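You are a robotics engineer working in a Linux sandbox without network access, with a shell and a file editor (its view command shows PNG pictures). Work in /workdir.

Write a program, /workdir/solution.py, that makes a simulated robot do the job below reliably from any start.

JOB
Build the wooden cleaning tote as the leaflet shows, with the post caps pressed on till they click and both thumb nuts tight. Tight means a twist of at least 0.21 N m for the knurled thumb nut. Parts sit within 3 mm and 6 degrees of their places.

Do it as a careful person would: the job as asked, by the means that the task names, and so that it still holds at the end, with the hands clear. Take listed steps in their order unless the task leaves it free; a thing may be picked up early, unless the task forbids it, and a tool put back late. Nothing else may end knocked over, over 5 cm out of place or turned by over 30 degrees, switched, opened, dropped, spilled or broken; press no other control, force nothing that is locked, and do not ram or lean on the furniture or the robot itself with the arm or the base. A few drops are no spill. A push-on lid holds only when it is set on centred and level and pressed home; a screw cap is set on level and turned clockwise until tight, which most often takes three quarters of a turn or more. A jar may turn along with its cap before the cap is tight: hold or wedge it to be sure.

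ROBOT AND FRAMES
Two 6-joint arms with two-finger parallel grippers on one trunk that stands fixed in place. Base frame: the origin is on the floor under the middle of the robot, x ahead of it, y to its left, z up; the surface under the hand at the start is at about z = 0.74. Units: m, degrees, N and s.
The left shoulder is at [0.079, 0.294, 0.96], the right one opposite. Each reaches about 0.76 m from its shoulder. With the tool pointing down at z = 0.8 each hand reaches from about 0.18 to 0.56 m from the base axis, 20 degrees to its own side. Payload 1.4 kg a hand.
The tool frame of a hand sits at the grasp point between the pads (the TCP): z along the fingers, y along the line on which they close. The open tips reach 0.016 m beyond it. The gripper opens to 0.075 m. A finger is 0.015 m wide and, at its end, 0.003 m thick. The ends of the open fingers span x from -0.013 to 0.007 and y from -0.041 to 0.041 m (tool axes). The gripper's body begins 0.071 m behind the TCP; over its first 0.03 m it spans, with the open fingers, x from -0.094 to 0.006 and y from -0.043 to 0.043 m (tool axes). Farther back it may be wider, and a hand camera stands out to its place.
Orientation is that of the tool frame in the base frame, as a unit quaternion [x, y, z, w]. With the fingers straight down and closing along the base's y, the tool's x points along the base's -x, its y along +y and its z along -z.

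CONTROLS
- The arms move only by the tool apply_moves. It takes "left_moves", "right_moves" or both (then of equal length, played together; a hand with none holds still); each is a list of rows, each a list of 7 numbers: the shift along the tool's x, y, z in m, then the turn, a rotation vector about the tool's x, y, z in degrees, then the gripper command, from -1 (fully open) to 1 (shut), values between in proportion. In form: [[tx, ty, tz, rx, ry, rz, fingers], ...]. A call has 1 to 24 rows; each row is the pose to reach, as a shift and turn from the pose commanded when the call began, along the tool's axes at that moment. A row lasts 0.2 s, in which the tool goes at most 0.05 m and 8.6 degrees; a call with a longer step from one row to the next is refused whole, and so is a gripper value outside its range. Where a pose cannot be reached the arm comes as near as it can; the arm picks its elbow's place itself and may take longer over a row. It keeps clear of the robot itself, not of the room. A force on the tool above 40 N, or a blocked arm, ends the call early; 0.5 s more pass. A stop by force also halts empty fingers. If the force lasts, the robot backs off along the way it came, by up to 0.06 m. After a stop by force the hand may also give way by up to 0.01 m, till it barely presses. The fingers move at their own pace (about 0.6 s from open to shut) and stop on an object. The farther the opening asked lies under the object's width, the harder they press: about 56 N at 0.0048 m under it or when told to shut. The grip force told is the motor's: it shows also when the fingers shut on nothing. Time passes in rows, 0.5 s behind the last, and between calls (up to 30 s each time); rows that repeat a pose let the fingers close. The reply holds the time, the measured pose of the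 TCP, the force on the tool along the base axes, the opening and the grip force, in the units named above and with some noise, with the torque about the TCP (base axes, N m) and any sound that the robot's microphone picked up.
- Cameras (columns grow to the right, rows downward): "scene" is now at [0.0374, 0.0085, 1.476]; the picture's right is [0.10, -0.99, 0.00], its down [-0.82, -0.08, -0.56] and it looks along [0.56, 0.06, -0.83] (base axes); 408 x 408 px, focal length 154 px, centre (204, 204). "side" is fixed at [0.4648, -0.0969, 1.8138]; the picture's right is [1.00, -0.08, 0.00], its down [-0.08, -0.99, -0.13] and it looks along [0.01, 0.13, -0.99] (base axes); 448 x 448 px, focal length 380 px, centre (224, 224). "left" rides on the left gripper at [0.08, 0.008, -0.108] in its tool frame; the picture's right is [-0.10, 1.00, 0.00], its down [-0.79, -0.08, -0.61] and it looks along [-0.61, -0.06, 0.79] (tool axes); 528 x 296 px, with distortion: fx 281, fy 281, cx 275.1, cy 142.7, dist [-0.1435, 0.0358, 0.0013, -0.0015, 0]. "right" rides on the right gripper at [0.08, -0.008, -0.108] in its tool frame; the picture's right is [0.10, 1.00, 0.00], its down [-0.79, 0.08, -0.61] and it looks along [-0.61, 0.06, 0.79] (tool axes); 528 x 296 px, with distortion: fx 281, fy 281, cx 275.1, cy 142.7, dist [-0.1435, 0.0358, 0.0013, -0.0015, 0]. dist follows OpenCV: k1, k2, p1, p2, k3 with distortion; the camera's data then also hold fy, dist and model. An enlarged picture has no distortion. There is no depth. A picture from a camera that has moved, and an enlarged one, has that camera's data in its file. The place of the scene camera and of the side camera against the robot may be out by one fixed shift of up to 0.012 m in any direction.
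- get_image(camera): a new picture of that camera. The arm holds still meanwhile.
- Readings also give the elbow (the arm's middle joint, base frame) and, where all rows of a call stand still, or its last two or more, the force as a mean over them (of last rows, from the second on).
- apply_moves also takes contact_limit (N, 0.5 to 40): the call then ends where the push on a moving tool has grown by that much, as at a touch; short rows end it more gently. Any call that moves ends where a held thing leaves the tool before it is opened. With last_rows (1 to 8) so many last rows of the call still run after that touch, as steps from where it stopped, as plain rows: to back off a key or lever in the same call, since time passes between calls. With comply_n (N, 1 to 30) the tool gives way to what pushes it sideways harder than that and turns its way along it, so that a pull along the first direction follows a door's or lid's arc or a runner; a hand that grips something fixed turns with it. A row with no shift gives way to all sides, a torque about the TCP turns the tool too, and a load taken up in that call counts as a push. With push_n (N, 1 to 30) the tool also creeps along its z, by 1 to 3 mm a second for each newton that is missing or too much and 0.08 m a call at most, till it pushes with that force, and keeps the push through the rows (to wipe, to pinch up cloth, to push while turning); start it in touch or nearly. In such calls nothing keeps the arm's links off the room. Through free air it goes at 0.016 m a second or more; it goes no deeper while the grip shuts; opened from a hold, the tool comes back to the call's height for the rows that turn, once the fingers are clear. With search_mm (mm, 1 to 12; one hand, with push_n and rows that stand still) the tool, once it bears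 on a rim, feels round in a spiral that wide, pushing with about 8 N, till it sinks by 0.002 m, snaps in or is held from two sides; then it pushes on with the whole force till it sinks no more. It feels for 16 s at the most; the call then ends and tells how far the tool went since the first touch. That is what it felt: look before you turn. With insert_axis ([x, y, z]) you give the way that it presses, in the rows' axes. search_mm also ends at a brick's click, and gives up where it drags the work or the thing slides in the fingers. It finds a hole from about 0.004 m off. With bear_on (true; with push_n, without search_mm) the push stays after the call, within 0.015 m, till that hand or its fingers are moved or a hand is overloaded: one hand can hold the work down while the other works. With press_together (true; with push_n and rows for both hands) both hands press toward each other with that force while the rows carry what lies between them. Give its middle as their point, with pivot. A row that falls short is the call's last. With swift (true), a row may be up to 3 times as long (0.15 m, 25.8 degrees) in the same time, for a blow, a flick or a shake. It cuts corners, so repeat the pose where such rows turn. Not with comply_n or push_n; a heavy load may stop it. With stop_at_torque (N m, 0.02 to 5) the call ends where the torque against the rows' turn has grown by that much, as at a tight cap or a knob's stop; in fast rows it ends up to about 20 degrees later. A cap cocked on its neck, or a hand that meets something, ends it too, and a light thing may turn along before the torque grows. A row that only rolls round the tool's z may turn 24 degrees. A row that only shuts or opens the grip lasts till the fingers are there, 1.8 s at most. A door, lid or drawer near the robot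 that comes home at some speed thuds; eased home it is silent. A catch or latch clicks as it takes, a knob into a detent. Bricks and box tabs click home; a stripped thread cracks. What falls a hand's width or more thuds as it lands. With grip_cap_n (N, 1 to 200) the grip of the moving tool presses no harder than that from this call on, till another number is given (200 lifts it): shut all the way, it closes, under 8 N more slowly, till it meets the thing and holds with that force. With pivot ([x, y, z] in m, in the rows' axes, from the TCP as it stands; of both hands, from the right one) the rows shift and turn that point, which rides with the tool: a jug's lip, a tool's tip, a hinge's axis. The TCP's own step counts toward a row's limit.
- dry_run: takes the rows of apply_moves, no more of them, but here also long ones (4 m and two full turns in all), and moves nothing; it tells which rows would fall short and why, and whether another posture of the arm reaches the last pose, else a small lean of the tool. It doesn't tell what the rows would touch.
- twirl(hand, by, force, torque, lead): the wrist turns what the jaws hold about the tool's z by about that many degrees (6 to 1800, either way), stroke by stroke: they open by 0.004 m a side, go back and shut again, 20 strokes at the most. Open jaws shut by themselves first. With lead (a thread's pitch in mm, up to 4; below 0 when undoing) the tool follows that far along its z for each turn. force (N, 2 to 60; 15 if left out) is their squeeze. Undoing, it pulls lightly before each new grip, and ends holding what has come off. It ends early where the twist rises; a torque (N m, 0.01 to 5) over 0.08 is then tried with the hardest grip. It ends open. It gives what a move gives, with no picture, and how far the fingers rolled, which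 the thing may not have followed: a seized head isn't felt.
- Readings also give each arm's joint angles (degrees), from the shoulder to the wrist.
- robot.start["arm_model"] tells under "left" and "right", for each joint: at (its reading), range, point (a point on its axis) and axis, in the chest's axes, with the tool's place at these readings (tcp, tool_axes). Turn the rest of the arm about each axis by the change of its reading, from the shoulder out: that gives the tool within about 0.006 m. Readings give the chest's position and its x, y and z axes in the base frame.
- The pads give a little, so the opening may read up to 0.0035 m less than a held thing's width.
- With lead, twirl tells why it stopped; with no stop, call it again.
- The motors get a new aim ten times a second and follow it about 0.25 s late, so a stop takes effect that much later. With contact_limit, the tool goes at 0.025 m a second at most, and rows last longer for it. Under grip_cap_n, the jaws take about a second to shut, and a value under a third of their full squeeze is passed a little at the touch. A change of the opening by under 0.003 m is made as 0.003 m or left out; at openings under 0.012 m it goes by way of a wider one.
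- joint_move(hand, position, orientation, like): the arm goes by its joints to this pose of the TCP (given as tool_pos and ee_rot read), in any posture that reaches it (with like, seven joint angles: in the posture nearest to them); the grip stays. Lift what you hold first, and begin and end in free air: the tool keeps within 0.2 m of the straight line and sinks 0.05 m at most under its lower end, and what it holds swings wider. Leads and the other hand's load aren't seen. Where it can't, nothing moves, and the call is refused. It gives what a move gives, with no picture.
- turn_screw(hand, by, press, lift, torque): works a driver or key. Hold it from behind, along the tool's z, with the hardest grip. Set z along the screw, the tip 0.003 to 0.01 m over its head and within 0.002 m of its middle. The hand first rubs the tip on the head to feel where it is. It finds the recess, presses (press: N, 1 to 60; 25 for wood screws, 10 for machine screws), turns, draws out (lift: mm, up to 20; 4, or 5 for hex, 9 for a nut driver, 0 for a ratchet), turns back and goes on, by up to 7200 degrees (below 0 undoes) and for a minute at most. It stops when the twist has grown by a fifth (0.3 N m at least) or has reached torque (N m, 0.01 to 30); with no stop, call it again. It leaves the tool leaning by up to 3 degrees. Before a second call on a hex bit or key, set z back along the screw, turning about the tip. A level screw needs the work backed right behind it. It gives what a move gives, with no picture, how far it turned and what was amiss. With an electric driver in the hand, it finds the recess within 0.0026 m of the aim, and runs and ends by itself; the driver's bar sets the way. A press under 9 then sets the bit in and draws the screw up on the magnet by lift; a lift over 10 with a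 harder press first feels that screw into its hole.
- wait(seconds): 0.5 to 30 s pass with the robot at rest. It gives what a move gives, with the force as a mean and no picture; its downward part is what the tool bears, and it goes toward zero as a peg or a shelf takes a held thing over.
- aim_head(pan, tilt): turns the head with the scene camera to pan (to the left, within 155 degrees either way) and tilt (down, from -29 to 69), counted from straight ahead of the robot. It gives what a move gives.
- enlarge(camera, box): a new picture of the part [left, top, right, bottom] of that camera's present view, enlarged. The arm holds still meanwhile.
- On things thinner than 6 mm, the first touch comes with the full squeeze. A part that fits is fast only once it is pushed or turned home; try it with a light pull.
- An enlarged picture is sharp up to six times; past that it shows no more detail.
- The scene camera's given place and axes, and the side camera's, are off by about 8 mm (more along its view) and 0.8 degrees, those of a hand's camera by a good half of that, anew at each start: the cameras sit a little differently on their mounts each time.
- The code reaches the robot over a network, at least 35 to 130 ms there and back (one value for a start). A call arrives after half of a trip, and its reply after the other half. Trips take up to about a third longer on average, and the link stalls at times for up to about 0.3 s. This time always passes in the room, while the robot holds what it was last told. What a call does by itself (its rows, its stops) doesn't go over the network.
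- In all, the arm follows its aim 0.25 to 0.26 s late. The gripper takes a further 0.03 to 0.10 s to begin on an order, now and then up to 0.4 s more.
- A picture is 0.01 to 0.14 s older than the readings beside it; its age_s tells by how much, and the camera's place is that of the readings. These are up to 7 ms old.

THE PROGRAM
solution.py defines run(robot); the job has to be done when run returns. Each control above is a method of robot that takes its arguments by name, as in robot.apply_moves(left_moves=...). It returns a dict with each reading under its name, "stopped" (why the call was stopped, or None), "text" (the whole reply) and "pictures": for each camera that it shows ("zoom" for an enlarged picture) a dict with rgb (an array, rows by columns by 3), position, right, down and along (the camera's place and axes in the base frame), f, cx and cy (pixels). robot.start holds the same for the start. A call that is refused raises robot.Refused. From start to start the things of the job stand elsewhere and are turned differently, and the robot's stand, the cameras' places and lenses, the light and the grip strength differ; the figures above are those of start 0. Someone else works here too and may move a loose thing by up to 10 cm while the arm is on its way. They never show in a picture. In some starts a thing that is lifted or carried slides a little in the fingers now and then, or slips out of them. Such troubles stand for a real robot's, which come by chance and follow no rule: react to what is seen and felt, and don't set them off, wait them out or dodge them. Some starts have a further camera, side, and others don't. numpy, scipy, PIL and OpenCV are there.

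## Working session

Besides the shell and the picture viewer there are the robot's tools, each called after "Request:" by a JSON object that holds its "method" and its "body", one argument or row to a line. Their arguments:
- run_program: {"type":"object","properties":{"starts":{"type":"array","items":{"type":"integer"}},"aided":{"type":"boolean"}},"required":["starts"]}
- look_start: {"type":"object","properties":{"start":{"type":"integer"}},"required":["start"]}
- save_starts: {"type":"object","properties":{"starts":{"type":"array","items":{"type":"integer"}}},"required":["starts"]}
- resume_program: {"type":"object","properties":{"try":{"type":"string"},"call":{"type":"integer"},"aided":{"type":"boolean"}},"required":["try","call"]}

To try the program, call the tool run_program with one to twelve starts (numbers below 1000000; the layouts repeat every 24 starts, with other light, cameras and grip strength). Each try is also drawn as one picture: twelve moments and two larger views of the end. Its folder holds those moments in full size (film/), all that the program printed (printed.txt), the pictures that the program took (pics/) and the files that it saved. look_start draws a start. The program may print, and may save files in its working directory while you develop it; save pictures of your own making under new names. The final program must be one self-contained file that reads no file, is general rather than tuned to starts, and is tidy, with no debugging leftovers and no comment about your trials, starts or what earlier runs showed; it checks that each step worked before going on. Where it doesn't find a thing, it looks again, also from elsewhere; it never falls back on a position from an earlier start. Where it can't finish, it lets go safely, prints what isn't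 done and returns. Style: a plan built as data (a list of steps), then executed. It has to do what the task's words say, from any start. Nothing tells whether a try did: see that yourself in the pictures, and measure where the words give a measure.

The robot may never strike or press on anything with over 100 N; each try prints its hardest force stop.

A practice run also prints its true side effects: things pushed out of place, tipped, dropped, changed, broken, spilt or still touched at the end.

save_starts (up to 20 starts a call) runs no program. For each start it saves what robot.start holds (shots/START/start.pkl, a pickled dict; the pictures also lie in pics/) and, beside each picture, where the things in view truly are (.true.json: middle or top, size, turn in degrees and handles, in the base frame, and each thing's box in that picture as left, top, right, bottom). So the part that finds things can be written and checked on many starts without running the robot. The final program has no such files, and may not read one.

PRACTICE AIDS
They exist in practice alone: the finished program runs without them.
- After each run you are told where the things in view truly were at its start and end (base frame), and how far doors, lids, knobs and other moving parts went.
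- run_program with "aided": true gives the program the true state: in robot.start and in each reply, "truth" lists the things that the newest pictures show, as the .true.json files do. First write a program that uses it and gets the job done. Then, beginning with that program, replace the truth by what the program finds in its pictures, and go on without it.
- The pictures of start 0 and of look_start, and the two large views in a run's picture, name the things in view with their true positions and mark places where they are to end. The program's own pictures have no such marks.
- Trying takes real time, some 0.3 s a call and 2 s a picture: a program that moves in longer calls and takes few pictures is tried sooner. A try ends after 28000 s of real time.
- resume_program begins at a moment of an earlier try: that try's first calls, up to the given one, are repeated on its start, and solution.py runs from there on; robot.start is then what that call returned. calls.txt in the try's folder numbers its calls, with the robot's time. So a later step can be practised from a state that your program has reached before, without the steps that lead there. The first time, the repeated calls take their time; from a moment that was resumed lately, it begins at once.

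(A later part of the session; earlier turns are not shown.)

```bash
cd /workdir && ls && wc -l src/*.py && cat src/00_head.py src/10_kin.py src/20_shapes.py
```

```text
__pycache__
a1.py
a2.py
a3.py
a4.py
a5.py
a6.py
a7.py
build.sh
dev.py
exp.py
explib.py
kin.py
kinlib.py
mont.py
pics
plot.py
runs
shots
solution.py
src
start0
tmp
v0.py
  107 src/00_head.py
   63 src/10_kin.py
  220 src/20_shapes.py
  216 src/30_vision.py
  117 src/35_filter.py
  195 src/38_world.py
  113 src/40_space.py
  154 src/50_arm.py
  281 src/60_choose.py
  287 src/70_job.py
   31 src/80_plan.py
 1784 total
"""Builds the wooden cleaning tote with a two-armed robot.

The cameras feed one Kalman filter that holds the arms' joint errors, the
cameras' mounts and the pose of every part; it is corrected by fitting edge
models to the pictures.  The job is a list of steps (PLAN) that run() executes.
Units are metres and radians unless a name says otherwise.
"""
import itertools
from collections import namedtuple

import cv2
import numpy as np
from scipy.spatial import ConvexHull
from scipy.spatial.transform import Rotation

MM = 1e-3
DEG = np.pi / 180
TABLE_Z = 0.74
UP = np.array([0.0, 0.0, 1.0])


class Trouble(Exception):
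    """An attempt did not work out; the step may be tried again."""


# ---------------------------------------------------------------- geometry

def pose(p=(0, 0, 0), rot=None):
    T = np.eye(4)
    T[:3, 3] = p
    if rot is not None:
        T[:3, :3] = rot
    return T


def shift(x=0.0, y=0.0, z=0.0):
    """A translation; arrays give a stack of them."""
    p = np.stack(np.broadcast_arrays(x, y, z), -1)
    T = np.tile(np.eye(4), p.shape[:-1] + (1, 1))
    T[..., :3, 3] = p
    return T


def turn(axis, angle):
    """A rotation about the x, y or z axis; an array gives a stack of them."""
    i, j = {"x": (1, 2), "y": (2, 0), "z": (0, 1)}[axis]
    T = np.tile(np.eye(4), np.shape(angle) + (1, 1))
    T[..., i, i] = T[..., j, j] = np.cos(angle)
    T[..., j, i] = np.sin(angle)
    T[..., i, j] = -np.sin(angle)
    return T


def inverse(T):
    out = np.zeros_like(T)
    out[..., :3, :3] = np.swapaxes(T[..., :3, :3], -1, -2)
    out[..., :3, 3] = -(out[..., :3, :3] @ T[..., :3, 3:])[..., 0]
    out[..., 3, 3] = 1
    return out


def apply(T, points):
    return points @ np.swapaxes(T[..., :3, :3], -1, -2) + (T[:3, 3] if T.ndim == 2 else T[..., None, :3, 3])


def from_twist(v):
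    """The pose for a shift and a rotation vector."""
    return pose(v[:3], Rotation.from_rotvec(v[3:]).as_matrix())


def to_twist(T):
    return np.r_[T[:3, 3], Rotation.from_matrix(T[:3, :3]).as_rotvec()]


def between(A, B, share):
    return A @ from_twist(to_twist(inverse(A) @ B) * share)


def raised(T, height):
    return shift(z=height) @ T


def adjoint(T):
    """Carries a small twist from the axes of T into those of its parent."""
    A = np.zeros((6, 6))
    A[:3, :3] = A[3:, 3:] = T[:3, :3]
    A[:3, 3:] = np.cross(T[:3, 3], T[:3, :3].T).T
    return A


def heading(T):
    return np.arctan2(T[..., 1, 0], T[..., 0, 0])


def wrap(angle, period=2 * np.pi):
    return (angle + period / 2) % period - period / 2


def norm(v):
    return np.linalg.norm(v, axis=-1)


def spread(mm, deg):
    """The covariance of a pose from its deviations along and about x, y and z."""
    return np.diag(np.r_[np.broadcast_to(mm, 3) * MM, np.broadcast_to(deg, 3) * DEG] ** 2)


# -------------------------------------------------------------- kinematics

SIDES = {"left": 1, "right": -1}
UPPER_ARM, FOREARM, ELBOW_OFFSET, WRIST = 0.264, 0.245, 0.06, 0.0738
TOOL = shift(0.044, 0, 0.1663)
JOINT_AXES = "zyyyxz"
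JOINT_LOW = np.array([-125, -45, 32, -87, -70, -115]) * DEG
JOINT_HIGH = np.array([125, 100, 170, 87, 70, 115]) * DEG
JOINT_EASE = np.array([20, 15, 28, 10, 30, 20]) * DEG


def chain(side, q):
    """The frames of the six joints and of the tool, for one posture or many."""
    links = (shift(0.06, 0.3 * SIDES[side], 0.96), shift(0.02), shift(z=UPPER_ARM),
             shift(-ELBOW_OFFSET, 0, FOREARM), shift(z=WRIST), np.eye(4))
    frames, T = [], np.eye(4)
    for k, (link, axis) in enumerate(zip(links, JOINT_AXES)):
        T = T @ link @ turn(axis, q[..., k])
        frames.append(T)
    return frames + [T @ TOOL]


def forward(side, q):
    return chain(side, q)[-1]


def backward(side, T):
    """The elbow-up posture for tool poses T; not a number where out of reach."""
    w = (T @ inverse(TOOL))[..., :3, 3] - (0.06, 0.3 * SIDES[side], 0.96)
    q1 = np.arctan2(w[..., 1], w[..., 0])
    local = turn("z", -q1) @ T
    pitch = np.arctan2(local[..., 0, 2], local[..., 2, 2]) % (2 * np.pi)
    q5 = -np.arcsin(np.clip(local[..., 1, 2], -1, 1))
    q6 = np.arctan2(local[..., 1, 0], local[..., 1, 1])
    r = norm(w[..., :2]) - 0.02 - WRIST * np.sin(pitch)
    z = w[..., 2] - WRIST * np.cos(pitch)
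    lower = np.hypot(FOREARM, ELBOW_OFFSET)
    cosine = (r * r + z * z - UPPER_ARM ** 2 - lower ** 2) / (2 * UPPER_ARM * lower)
    bend = np.arccos(np.where(np.abs(cosine) < 1, cosine, np.nan))
    q2 = np.arctan2(r, z) - np.arctan2(lower * np.sin(bend), UPPER_ARM + lower * np.cos(bend))
    q3 = bend + np.arctan2(ELBOW_OFFSET, FOREARM)
    return np.stack([q1, q2, q3, pitch - q2 - q3, q5, q6], -1)


def strain(q):
    """How near postures come to the ends of the joints' ranges; infinite beyond them."""
    spare = np.minimum(q - JOINT_LOW, JOINT_HIGH - q) / JOINT_EASE
    return np.where((spare > 0.1).all(-1), 2 * (np.maximum(1 - spare, 0) ** 2).sum(-1), np.inf)


def joint_twists(side, q):
    """The twist of the tool, in its own axes, for a turn of each joint."""
    frames = chain(side, q)
    back = inverse(frames[-1])
    return np.stack([adjoint(back @ F)[:, 3 + "xyz".index(a)] for F, a in zip(frames, JOINT_AXES)], 1)


def pointing(p, yaw, tilt=0.0):
    """A tool pose at p: fingers down and leaning by tilt towards yaw, the camera behind them."""
    p = np.asarray(p)
    return shift(p[..., 0], p[..., 1], p[..., 2]) @ turn("z", yaw) @ turn("y", np.pi - np.asarray(tilt))


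# ------------------------------------------------------------------ shapes

class Shape:
    """Edges to look for, and the boxes and tubes that hide them.  Sizes are given in mm."""

    def __init__(self, core=()):
        self.core = np.reshape(core, (-1, 3)) * MM
        self.points, self.tangents = np.zeros((0, 3)), np.zeros((0, 3))
        self.boxes, self.tubes = np.zeros((0, 2, 3)), np.zeros((0, 5))

    def path(self, corners, closed=False):
        corners = np.array(corners, float)
        for a, b in zip(corners, np.roll(corners, -1, 0) if closed else corners[1:]):
            length = norm(b - a)
            n = max(1, round(length))
            self.points = np.vstack([self.points, (a + np.outer(np.arange(n) + 0.5, b - a) / n) * MM])
            self.tangents = np.vstack([self.tangents, np.tile((b - a) / length, (n, 1))])

    def level(self, outline, *heights):
        for z in heights:
            self.path([(x, y, z) for x, y in outline], closed=True)

    def ring(self, r, *heights, at=(0, 0)):
        t = np.linspace(0, 2 * np.pi, round(6 * r) + 6, endpoint=False)
        self.level(np.c_[np.cos(t), np.sin(t)] * r * (1 + t[1] ** 2 / 8) + at, *heights)

    def solid(self, x, y, z):
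        self.boxes = np.vstack([self.boxes, [np.sort([x, y, z]).T * MM]])

    def block(self, x, y, z):
        outline = [(x[0], y[0]), (x[1], y[0]), (x[1], y[1]), (x[0], y[1])]
        self.level(outline, *z)
        for corner in outline:
            self.path([(*corner, h) for h in z])
        self.solid(x, y, z)

    def tube(self, r, z, at=(0, 0)):
        self.tubes = np.vstack([self.tubes, np.array([*at, r, *z]) * MM])

    def plate(self, x, y, r, z):
        """A board with round corners."""
        t = np.linspace(0, np.pi / 2, 7)
        signs = ((1, 1), (-1, 1), (-1, -1), (1, -1))
        self.level([(i * (x - r) + r * np.cos(a + k * np.pi / 2), j * (y - r) + r * np.sin(a + k * np.pi / 2))
                    for k, (i, j) in enumerate(signs) for a in t], *z)
        self.solid((r - x, x - r), (-y, y), z)
        self.solid((-x, x), (r - y, y - r), z)

    def post(self, z, at=(0, 0)):
        half = 11.8
        quarter = np.array([(7, 3), (half, 3), (half, half), (3, half), (3, 7)])
        outline = np.vstack([quarter @ np.linalg.matrix_power([[0, 1], [-1, 0]], k) for k in range(4)])
        self.level(outline + at, *z)
        for corner in outline[np.abs(outline).max(1) == half] + at:
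            self.path([(*corner, h) for h in z])
        self.solid(np.add((-7, 7), at[0]), np.add((-7, 7), at[1]), z)
        for i, j in itertools.product((1, -1), repeat=2):
            self.solid(np.array((3, half)) * i + at[0], np.array((3, half)) * j + at[1], z)

    def include(self, other, T):
        """Adds another shape, which may be turned by right angles about z."""
        self.points = np.vstack([self.points, apply(T, other.points)])
        self.tangents = np.vstack([self.tangents, other.tangents @ T[:3, :3].T])
        self.boxes = np.vstack([self.boxes, np.sort(apply(T, other.boxes), 1)])
        self.tubes = np.vstack([self.tubes, other.tubes + np.r_[T[:2, 3], 0, T[2, 3], T[2, 3]]])

    def bounds(self):
        across = self.tubes[:, 2:3] * (1, 1, 0)
        corners = np.vstack([self.boxes.reshape(-1, 3), self.tubes[:, [0, 1, 3]] - across,
                             self.tubes[:, [0, 1, 4]] + across])
        return corners.min(0), corners.max(0)

    def corners(self):
        return np.array(list(itertools.product(*np.transpose(self.bounds()))))

    def ball(self):
        """The middle and the radius of a ball around the shape."""
        low, high = self.bounds()
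        return (low + high) / 2, norm(high - low) / 2

    def distance(self, points):
        """How far each point is from the solids; negative within them."""
        beyond = [np.maximum(low - points, points - high) for low, high in self.boxes]
        beyond += [np.c_[norm(points[:, :2] - (x, y)) - r, np.maximum(z0 - points[:, 2], points[:, 2] - z1)]
                   for x, y, r, z0, z1 in self.tubes]
        return np.min([norm(np.maximum(b, 0)) + np.minimum(b.max(1), 0) for b in beyond], 0)

    def edges(self, eye):
        """Points and tangents of the edges, with the outlines of tubes as seen from eye."""
        points, tangents = [self.points], [self.tangents]
        for x, y, r, z0, z1 in self.tubes:
            towards = np.arctan2(eye[1] - y, eye[0] - x)
            aside = np.arccos(r / max(r, np.hypot(eye[1] - y, eye[0] - x)))
            z = np.arange(z0 + MM / 2, z1, MM)
            for a in (towards - aside, towards + aside):
                points.append(np.stack(np.broadcast_arrays(x + r * np.cos(a), y + r * np.sin(a), z), 1))
                tangents.append(np.tile(UP, (len(z), 1)))
        return np.vstack(points), np.vstack(tangents)

    def hides(self, points, eye, grown=-0.1 * MM):
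        """Which of the points cannot be seen from eye."""
        ray = eye - points
        ray[np.abs(ray) < 1e-9] = 1e-9
        a = (self.boxes[:, None, 0] - grown - points) / ray
        b = (self.boxes[:, None, 1] + grown - points) / ray
        enter, leave = [np.minimum(a, b).max(2)], [np.maximum(a, b).min(2)]
        flat = (ray[:, :2] ** 2).sum(1)
        for x, y, r, z0, z1 in self.tubes:
            off = points[:, :2] - (x, y)
            mid = -(off * ray[:, :2]).sum(1) / flat
            half = np.sqrt(np.maximum(mid ** 2 - ((off ** 2).sum(1) - (r + grown) ** 2) / flat, 0))
            a, b = (z0 - grown - points[:, 2]) / ray[:, 2], (z1 + grown - points[:, 2]) / ray[:, 2]
            enter.append(np.maximum(mid - half, np.minimum(a, b)))
            leave.append(np.minimum(mid + half, np.maximum(a, b)))
        enter, leave = np.vstack(enter), np.vstack(leave)
        return ((leave > np.maximum(enter, 0)) & (enter < 1)).any(0)


CORNERS = [(i * 110, j * 55) for i in (1, -1) for j in (1, -1)]
MIDDLES = [(0, 55), (0, -55)]


def base_shape():
    s = Shape([(x, y, 15) for x in (-80, -40, 40, 80) for y in (-60, -20, 20, 60)])
    s.plate(131.75, 76.75, 7.8, (2, 15))
    for at in CORNERS:
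        s.level(np.array([(13, 13), (-13, 13), (-13, -13), (13, -13)]) + at, 15)
        s.tube(2.9, (15, 95.5), at)
    for at in MIDDLES:
        s.post((15, 89.7), at)
        s.tube(6, (89.7, 165.1), at)
        s.tube(3.8, (165.1, 190.2), at)
        s.ring(6, 89.7, 165.1, at=at)
        s.ring(3.7, 190.2, at=at)
    return s


def post_shape():
    s = Shape([(0, 0, z) for z in range(-35, 40, 7)])
    s.post((-39.8, 39.8))
    s.ring(4, -39.8, 39.8)
    return s


def panel_shape():
    s = Shape([(x, 0, z) for x in (-36, -18, 0, 18, 36) for z in (-20, 0, 20, 32)])
    s.block((-47.5, 47.5), (-2, 2), (-37, 37))
    return s


def cap_shape():
    s = Shape(list(itertools.product((-6, 0, 6), (-6, 0, 6), (0,))))
    s.tube(14, (-11, 0))
    s.tube(13, (0, 6))
    s.ring(14, -11)
    s.ring(12.5, 6)
    return s


def nut_shape():
    s = Shape(list(itertools.product((-8, 8), (-8, 0, 8), (-2, 4))))
    s.tube(14, (-7.5, 7.5))
    s.ring(14, -7.5, 7.5)
    s.ring(3.8, -7.5, 7.5)
    return s


def bar_shape():
    s = Shape([(x, y, 0) for x in (-66, -42, -20, 0, 20, 42, 66) for y in (-6, 6)])
    s.plate(73.9, 12.9, 7.7, (-7, 6.7))
    for x in (-55, 55):
        s.ring(4.7, -7, 6.7, at=(x, 0))
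    return s


RACK_SLOTS = np.arange(-3, 4) * 34


def rack_shape():
    s = Shape()
    s.block((-40, 40), (-122, 122), (0, 6))
    for y, side in itertools.product(RACK_SLOTS, (1, -1)):
        s.block((-36, 36), (y + side * 3, y + side * 11), (6, 26))
    return s


def leaflet_shape():
    s = Shape()
    s.path([(0, -210, 1), (0, 210, 1), (0, 210, 305), (0, -210, 305)], closed=True)
    s.solid((0, 40), (-210, 210), (0, 305))
    return s


def box_shape(x, y, z):
    s = Shape()
    s.solid(x, y, z)
    return s


STAND = box_shape((-80, 157), (-415, 415), (790, 890))
UNSEEN = box_shape((250, 750), (-400, 400), (740, 930))


FINGER_BACK = np.array([(6.85, 0, 14.4), (7, 2.7, 15.6), (7.25, 7.67, -12.7), (7.3, 21.1, -44.9)])
FINGER_FRONT = np.array([(6.85, 0, 14.4), (-3.3, 0, 14.4), (-15.9, 0, 1.35), (-22.7, 0.5, -6.1), (-38, 1.5, -23.15)])
FINGER_ROOT = np.array([(20, 0, -68), (20, 24, -68), (-60, 0, -50), (-60, 24, -60)])


def finger_points(points, gap):
    """The same points on both fingers, in mm."""
    return [(points + (0, gap / MM / 2, 0)) * (1, side, 1) for side in (1, -1)]


def fingers_shape(gap):
    s = Shape()
    for outline in finger_points(FINGER_BACK, gap) + finger_points(FINGER_FRONT, gap):
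        s.path(outline)
    return s
```

```bash
cd /workdir && cat src/30_vision.py src/35_filter.py
```

```text
# ------------------------------------------------------------------ vision

HUES = {"wood": (0.72, 0.06), "brown": (0.56, -0.04), "yellow": (1.2, 0.35),
        "blue": (-0.85, 0.05), "white": (0.08, 0.02)}
RANDOM = np.random.default_rng(0)


def orthonormal(rot):
    u, _, v = np.linalg.svd(rot)
    return u @ v


def camera_pose(data):
    return pose(data["position"], orthonormal(np.array([data["right"], data["down"], data["along"]]).T))


def sample(image, u):
    u = u.astype(np.float32)
    return cv2.remap(image, u[..., 0], u[..., 1], cv2.INTER_LINEAR, borderMode=cv2.BORDER_REPLICATE)


class Picture:
    """One picture with its lens, the camera's frame and a mask of what the hand covers."""

    def __init__(self, data, camera):
        self.camera, self.f, self.dist = camera, data["f"], data.get("dist")
        self.centre = np.array([data["cx"], data["cy"]]) - 0.5
        self.rgb = cv2.GaussianBlur(data["rgb"].astype(np.float32), (0, 0), 0.7)
        self.size = np.array(self.rgb.shape[1::-1])
        self.covered = np.zeros(self.rgb.shape[:2], np.uint8)
        light = self.rgb.mean(2) + 25
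        self.slopes = [cv2.Sobel(self.rgb, -1, dx, 1 - dx) / (8 * light[..., None]) for dx in (1, 0)]
        self.faint = max(0.035, 4 * np.median(norm(self.slopes[0][::3, ::3])))
        self.maps = {}

    def project(self, points):
        x, y = np.moveaxis(points[..., :2] / np.maximum(points[..., 2:], 1e-3), -1, 0)
        if self.dist is not None:
            k1, k2, p1, p2, _ = self.dist
            r = np.minimum(x * x + y * y, 2.5)
            g = 1 + k1 * r + k2 * r * r
            x, y = x * g + 2 * p1 * x * y + p2 * (r + 2 * x * x), y * g + p1 * (r + 2 * y * y) + 2 * p2 * x * y
        return np.stack([x, y], -1) * self.f + self.centre

    def rays(self, u):
        xy = (u - self.centre) / self.f
        if self.dist is not None:
            xy = cv2.undistortPoints(xy[:, None], np.eye(3), np.array(self.dist))[:, 0]
        return np.c_[xy, np.ones(len(xy))]

    def shows(self, points, screens=(), grown=0.4 * MM):
        """Which points are in the picture and behind neither the hand nor one of the (shape, pose) screens."""
        u = self.project(points)
        ok = (points[:, 2] > 0.02) & (u > 2).all(1) & (u < self.size - 3).all(1)
        ok[ok] = self.covered[tuple(u[ok].round().astype(int).T[::-1])] == 0
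        rays = points / norm(points)[:, None]
        for shape, where in screens:
            middle, radius = shape.ball()
            near = ok & (norm(np.cross(rays, apply(where, middle))) < radius + grown)
            if near.any():
                back = inverse(where)
                ok[near] = ~shape.hides(apply(back, points[near]), back[:3, 3], grown)
        return ok

    def cover(self, points):
        hull = cv2.convexHull(self.project(points).round().astype(np.int32))
        cv2.fillConvexPoly(self.covered, hull, 1)
        cv2.polylines(self.covered, [hull], True, 1, round(self.f / 90))

    def hues(self):
        """Two colour values for each pixel that are zero on the grey table."""
        if "hues" not in self.maps:
            r, g, b = np.moveaxis(np.log(cv2.GaussianBlur(self.rgb, (0, 0), 1) + 6), 2, 0)
            hues = np.dstack([r - b, g - (r + b) / 2])
            if self.camera.cast is None:
                some = hues[::4, ::4][(self.rgb[::4, ::4].mean(2) > 50) & (self.covered[::4, ::4] == 0)]
                self.camera.cast = np.median(some[np.abs(some[:, 0] + 0.05) < 0.4], 0)
            self.maps["hues"] = hues - self.camera.cast
        return self.maps["hues"]

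    def painted(self, colours):
        """A mask of the pixels that have about one of the colours."""
        near = [norm((self.hues() - HUES[c]) * (1, 3)) < (0.1 if c == "white" else 0.38) for c in colours]
        light = self.rgb.mean(2)
        if "white" in colours:
            near[colours.index("white")] &= light > 1.25 * np.median(light)
        return cv2.erode(np.uint8(np.any(near, 0) & (self.covered == 0)), np.ones((3, 3)))

    def edge_map(self, level):
        """Edge strength in eight directions, pooled over cells of 2 ** level pixels."""
        if 0 not in self.maps:
            gx, gy = self.slopes
            xx, yy, xy = (gx * gx).sum(2), (gy * gy).sum(2), (gx * gy).sum(2)
            angle = np.arctan2(2 * xy, xx - yy) / 2
            strength = (xx + yy) / (xx + yy + self.faint ** 2)
            self.maps[0] = np.array([np.where(self.covered, 0.2, strength * np.maximum(
                np.cos(2 * angle - k * np.pi / 4), 0) ** 2) * 255 for k in range(8)], np.uint8)
        if level not in self.maps:
            cell = 2 ** level
            self.maps[level] = np.array([cv2.GaussianBlur(cv2.dilate(m, np.ones((cell + 1,) * 2))[::cell, ::cell],
                                                          (0, 0), 0.7) for m in self.maps[0]])
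        return self.maps[level]

    def nearest_edges(self, u, normals, reach):
        """For each point the way to the best edge along its normal, and that edge's strength."""
        steps = np.arange(-np.ceil(2.5 * reach) - 1, np.ceil(2.5 * reach) + 1.1, 0.5)
        lines = u[:, None] + steps[:, None] * normals[:, None]
        along = normals[:, None, ::-1] * (1.2, -1.2)
        profile = sum(sample(self.rgb, lines + k * along) for k in (-1, 0, 1)) / 3
        slope = norm(profile[:, 2:] - profile[:, :-2])
        a, b, c = slope[:, :-2], slope[:, 1:-1], slope[:, 2:]
        peak = (b > a) & (b >= c)
        offset = steps[2:-2] + 0.25 * peak * (a - c) / np.minimum(a - 2 * b + c, -1e-9)
        contrast = peak * b / (profile[:, 2:-2].mean(2) + 25)
        strength = contrast ** 2 / (contrast ** 2 + self.faint ** 2)
        best = np.arange(len(u)), (strength * np.exp(-0.5 * (offset / reach) ** 2)).argmax(1)
        return offset[best], strength[best]


Match = namedtuple("Match", "T information score evidence")


class Fit:
    """Fits a shape to a picture, given its expected pose T in the camera and the covariance of that."""

    def __init__(self, picture, shape, T, cov, others=()):
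        self.picture, self.shape, self.T, self.cov, self.others = picture, shape, T, cov, others
        self.weight = np.linalg.inv(cov)

    def visible(self, T, most):
        eye = inverse(T)[:3, 3]
        points, tangents = self.shape.edges(eye)
        stride = max(1, int(len(points) / (4 * most)), int(2 * norm(eye) / self.picture.f / MM))
        points, tangents = points[::stride], tangents[::stride]
        ok = ~self.shape.hides(points, eye)
        ok[ok] = self.picture.shows(apply(T, points[ok]), self.others)
        keep = np.flatnonzero(ok)[::max(1, round(ok.sum() / most))]
        return points[keep], tangents[keep], ok.sum() * stride * MM * self.picture.f / norm(eye)

    def linearise(self, T, points, tangents):
        """Pixels, their normals, and how they move with a twist of the shape."""
        moves = [np.broadcast_to(e, points.shape) for e in np.eye(3)] + [np.cross(e, points) for e in np.eye(3)]
        u = self.picture.project(apply(T, points))
        change = (self.picture.project(apply(T, points + 1e-6 * np.array(moves + [tangents]))) - u) / 1e-6
        normals = change[6, :, ::-1] * (-1, 1) / (norm(change[6])[:, None] + 1e-9)
        return u, normals, np.moveaxis(change[:6], 0, -1)

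    def search(self, count=600):
        """Likely twists from the expected pose, best first, found by annealed sampling."""
        points, tangents, _ = self.visible(self.T, 160)
        if len(points) < 12:
            return [], 0
        u, normals, flow = self.linearise(self.T, points, tangents)
        bins = np.round(np.arctan2(normals[:, 1], normals[:, 0]) * 8 / np.pi).astype(int) % 8
        stiffness = np.einsum("nij,nik->jk", flow, flow) / len(u)
        top = int(np.clip(np.log2(np.sqrt(np.trace(stiffness @ self.cov)) / 2), 0, 4))
        twists, cov = np.zeros((1, 6)), self.cov * 1.5
        for level in (top, *range(top, -1, -1), 0):
            fresh = RANDOM.normal(size=(count, 6)) @ np.linalg.cholesky(cov).T
            twists = np.vstack([twists, twists[RANDOM.integers(len(twists), size=count)] + fresh])
            maps = self.picture.edge_map(level)
            cells = ((u + (twists @ flow.reshape(-1, 6).T).reshape(len(twists), -1, 2)) / 2 ** level + 0.5).astype(int)
            rows, columns = (np.clip(cells[..., k], 0, maps.shape[2 - k] - 1) for k in (1, 0))
            scores = maps[bins, rows, columns].mean(1) / 255 - 0.002 * ((twists @ self.weight) * twists).sum(1)
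            apart = twists @ np.linalg.cholesky(stiffness + 1e-6 * np.eye(6)) / 2 ** level
            ranked, best = np.argsort(-scores)[:200], []
            while len(ranked) and len(best) < 12:
                best.append(ranked[0])
                ranked = ranked[norm(apart[ranked] - apart[ranked[0]]) > 1.5]
            twists, cov = twists[best], np.linalg.inv(self.weight + stiffness / 4 ** level)
        return twists, scores[best[0]]

    def refine(self, twist, reaches=(2.5, 2, 1.5, 1.2, 1, 1)):
        T = self.T @ from_twist(twist)
        for k, reach in enumerate(reaches):
            if k % 3 == 0:
                points, tangents, length = self.visible(T, 500)
                if len(points) < 12:
                    return None
            u, normals, flow = self.linearise(T, points, tangents)
            slope = np.einsum("ni,nij->nj", normals, flow)
            offset, strength = self.picture.nearest_edges(u, normals, reach)
            twist, step = to_twist(inverse(self.T) @ T), np.zeros(6)
            for _ in range(3):
                w = strength / (1 + ((offset - slope @ step) / (0.6 * reach)) ** 2) ** 2
                w *= min(length / 3, 80) / len(w) / 0.4 ** 2
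                information = slope.T @ (slope * w[:, None])
                step = np.linalg.solve(information + self.weight, slope.T @ (w * offset) - self.weight @ twist)
            T = T @ from_twist(step)
        score = (strength * np.exp(-0.5 * ((offset - slope @ step) / 0.7) ** 2)).mean()
        return Match(T, information, score, (score - 0.3) * length)

    def best(self, twists=None):
        twists = self.search()[0] if twists is None else twists
        matches = [m for m in map(self.refine, twists[:3]) if m]
        return max(matches, key=lambda m: m.evidence - 2 * self.surprise(m), default=None)

    def surprise(self, match):
        twist = to_twist(inverse(self.T) @ match.T)
        return twist @ self.weight @ twist

    def share(self):
        """How much of the side that faces the camera is in view."""
        eye = inverse(self.T)[:3, 3]
        points = self.shape.edges(eye)[0][::5]
        return self.picture.shows(apply(self.T, points[~self.shape.hides(points, eye)]), self.others).mean()

    def colour(self, T, likely):
        """The name of the colour that the picture has within the shape; near misses go to the likely ones."""
        core = self.shape.core[self.picture.shows(apply(T, self.shape.core), self.others)]
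        if not len(core):
            return None
        hue = np.median(sample(self.picture.hues(), self.picture.project(apply(T, core))[None])[0], 0)
        return min(HUES, key=lambda name: norm((hue - HUES[name]) * (1, 3)) - 0.25 * (name in likely))


# ------------------------------------------------------------------ filter

class Belief:
    """The joint covariance of everything that is estimated."""

    def __init__(self):
        self.cov, self.members = np.zeros((0, 0)), []

    def add(self, member, cov):
        n = len(self.cov)
        self.members.append(member)
        self.cov = np.pad(self.cov, (0, len(cov)))
        self.cov[n:, n:] = cov
        return slice(n, n + len(cov))

    def reset(self, at, cov):
        self.cov[at] = self.cov[:, at] = 0
        self.cov[at, at] = cov

    def relative(self, frame, other):
        """The pose of frame in other, its covariance, and its derivative by the estimated values."""
        (T, J), (U, K) = frame.locate(), other.locate()
        slope = adjoint(inverse(T)) @ (J - K)
        return inverse(U) @ T, slope @ self.cov @ slope.T + spread(0.05, 0.03), slope

    def update(self, frame, camera, match):
        """Takes in a fitted pose of frame in camera."""
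        T, cov, slope = self.relative(frame, camera)
        weight = np.linalg.inv(cov)
        gain = self.cov @ slope.T @ weight
        goal = T @ from_twist(slope @ gain @ to_twist(inverse(T) @ match.T))
        for target in (match.T, goal, goal):
            change = gain @ to_twist(inverse(inverse(camera.world()) @ frame.world()) @ target)
            for member in self.members:
                member.correct(change[member.at])
        self.cov -= gain @ (cov - np.linalg.inv(weight + match.information)) @ gain.T
        self.cov = (self.cov + self.cov.T) / 2


class Frame:
    """An estimated pose T in a parent frame."""

    def __init__(self, belief, parent, T, cov):
        self.belief, self.parent, self.T = belief, parent, T
        self.at = belief.add(self, cov)

    def attach(self, parent, T, cov):
        self.parent, self.T = parent, T
        self.belief.reset(self.at, cov)

    def loosen(self, cov):
        self.belief.cov[self.at, self.at] += cov

    def correct(self, change):
        if change.any():
            self.T = self.T @ from_twist(change)

    def world(self):
        return self.parent.world() @ self.T if self.parent else self.T

    def locate(self):
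        T, J = self.parent.locate() if self.parent else (np.eye(4), np.zeros((6, len(self.belief.cov))))
        J[:, self.at] += adjoint(T @ self.T)
        return T @ self.T, J


class Camera(Frame):
    """A camera's frame, and its colour cast once that has been measured."""

    cast = None


class Tool:
    """The true tool frame: the joints as read, plus the play, offset and scale error of each."""

    PLAY = np.array([0.15, 0.1, 0.15, 0.15, 0.2, 0.1]) * DEG
    OFFSET = np.array([1.0, 1.7, 1.7, 2.2, 2.2, 2.2]) * DEG
    SCALE = np.array([0.5, 0.7, 0.4, 0.3, 0.3, 0.15]) * DEG
    MIDDLE = np.array([0, 20, 90, 65, 0, 0]) * DEG

    def __init__(self, belief, side, q):
        self.belief, self.side, self.q = belief, side, q
        self.errors = np.zeros(18)
        self.at = belief.add(self, np.diag(np.r_[self.PLAY, self.OFFSET, self.SCALE] ** 2))

    def true(self, q):
        play, offset, scale = self.errors.reshape(3, 6)
        return q + play + offset + scale * (q - self.MIDDLE)

    def as_read(self, q_true):
        play, offset, scale = self.errors.reshape(3, 6)
        return (q_true - play - offset + scale * self.MIDDLE) / (1 + scale)

    def moved(self, q):
        """Takes a new reading; the play of each joint is forgotten as it turns."""
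        keep = np.exp(-np.abs(q - self.q) / (10 * DEG))
        play = slice(self.at.start, self.at.start + 6)
        cov = self.belief.cov
        cov[play] *= keep[:, None]
        cov[:, play] *= keep
        cov[play, play] += np.diag(self.PLAY ** 2 * (1 - keep ** 2) + np.minimum(np.abs(q - self.q), 0.1 * DEG) ** 2)
        self.errors[:6] *= keep
        self.q = q

    def correct(self, change):
        self.errors += change

    def world(self):
        return forward(self.side, self.true(self.q))

    def locate(self):
        q = self.true(self.q)
        T, J = forward(self.side, q), np.zeros((6, len(self.belief.cov)))
        J[:, self.at] = adjoint(T) @ joint_twists(self.side, q) @ np.c_[np.eye(6), np.eye(6), np.diag(q - self.MIDDLE)]
        return T, J
```

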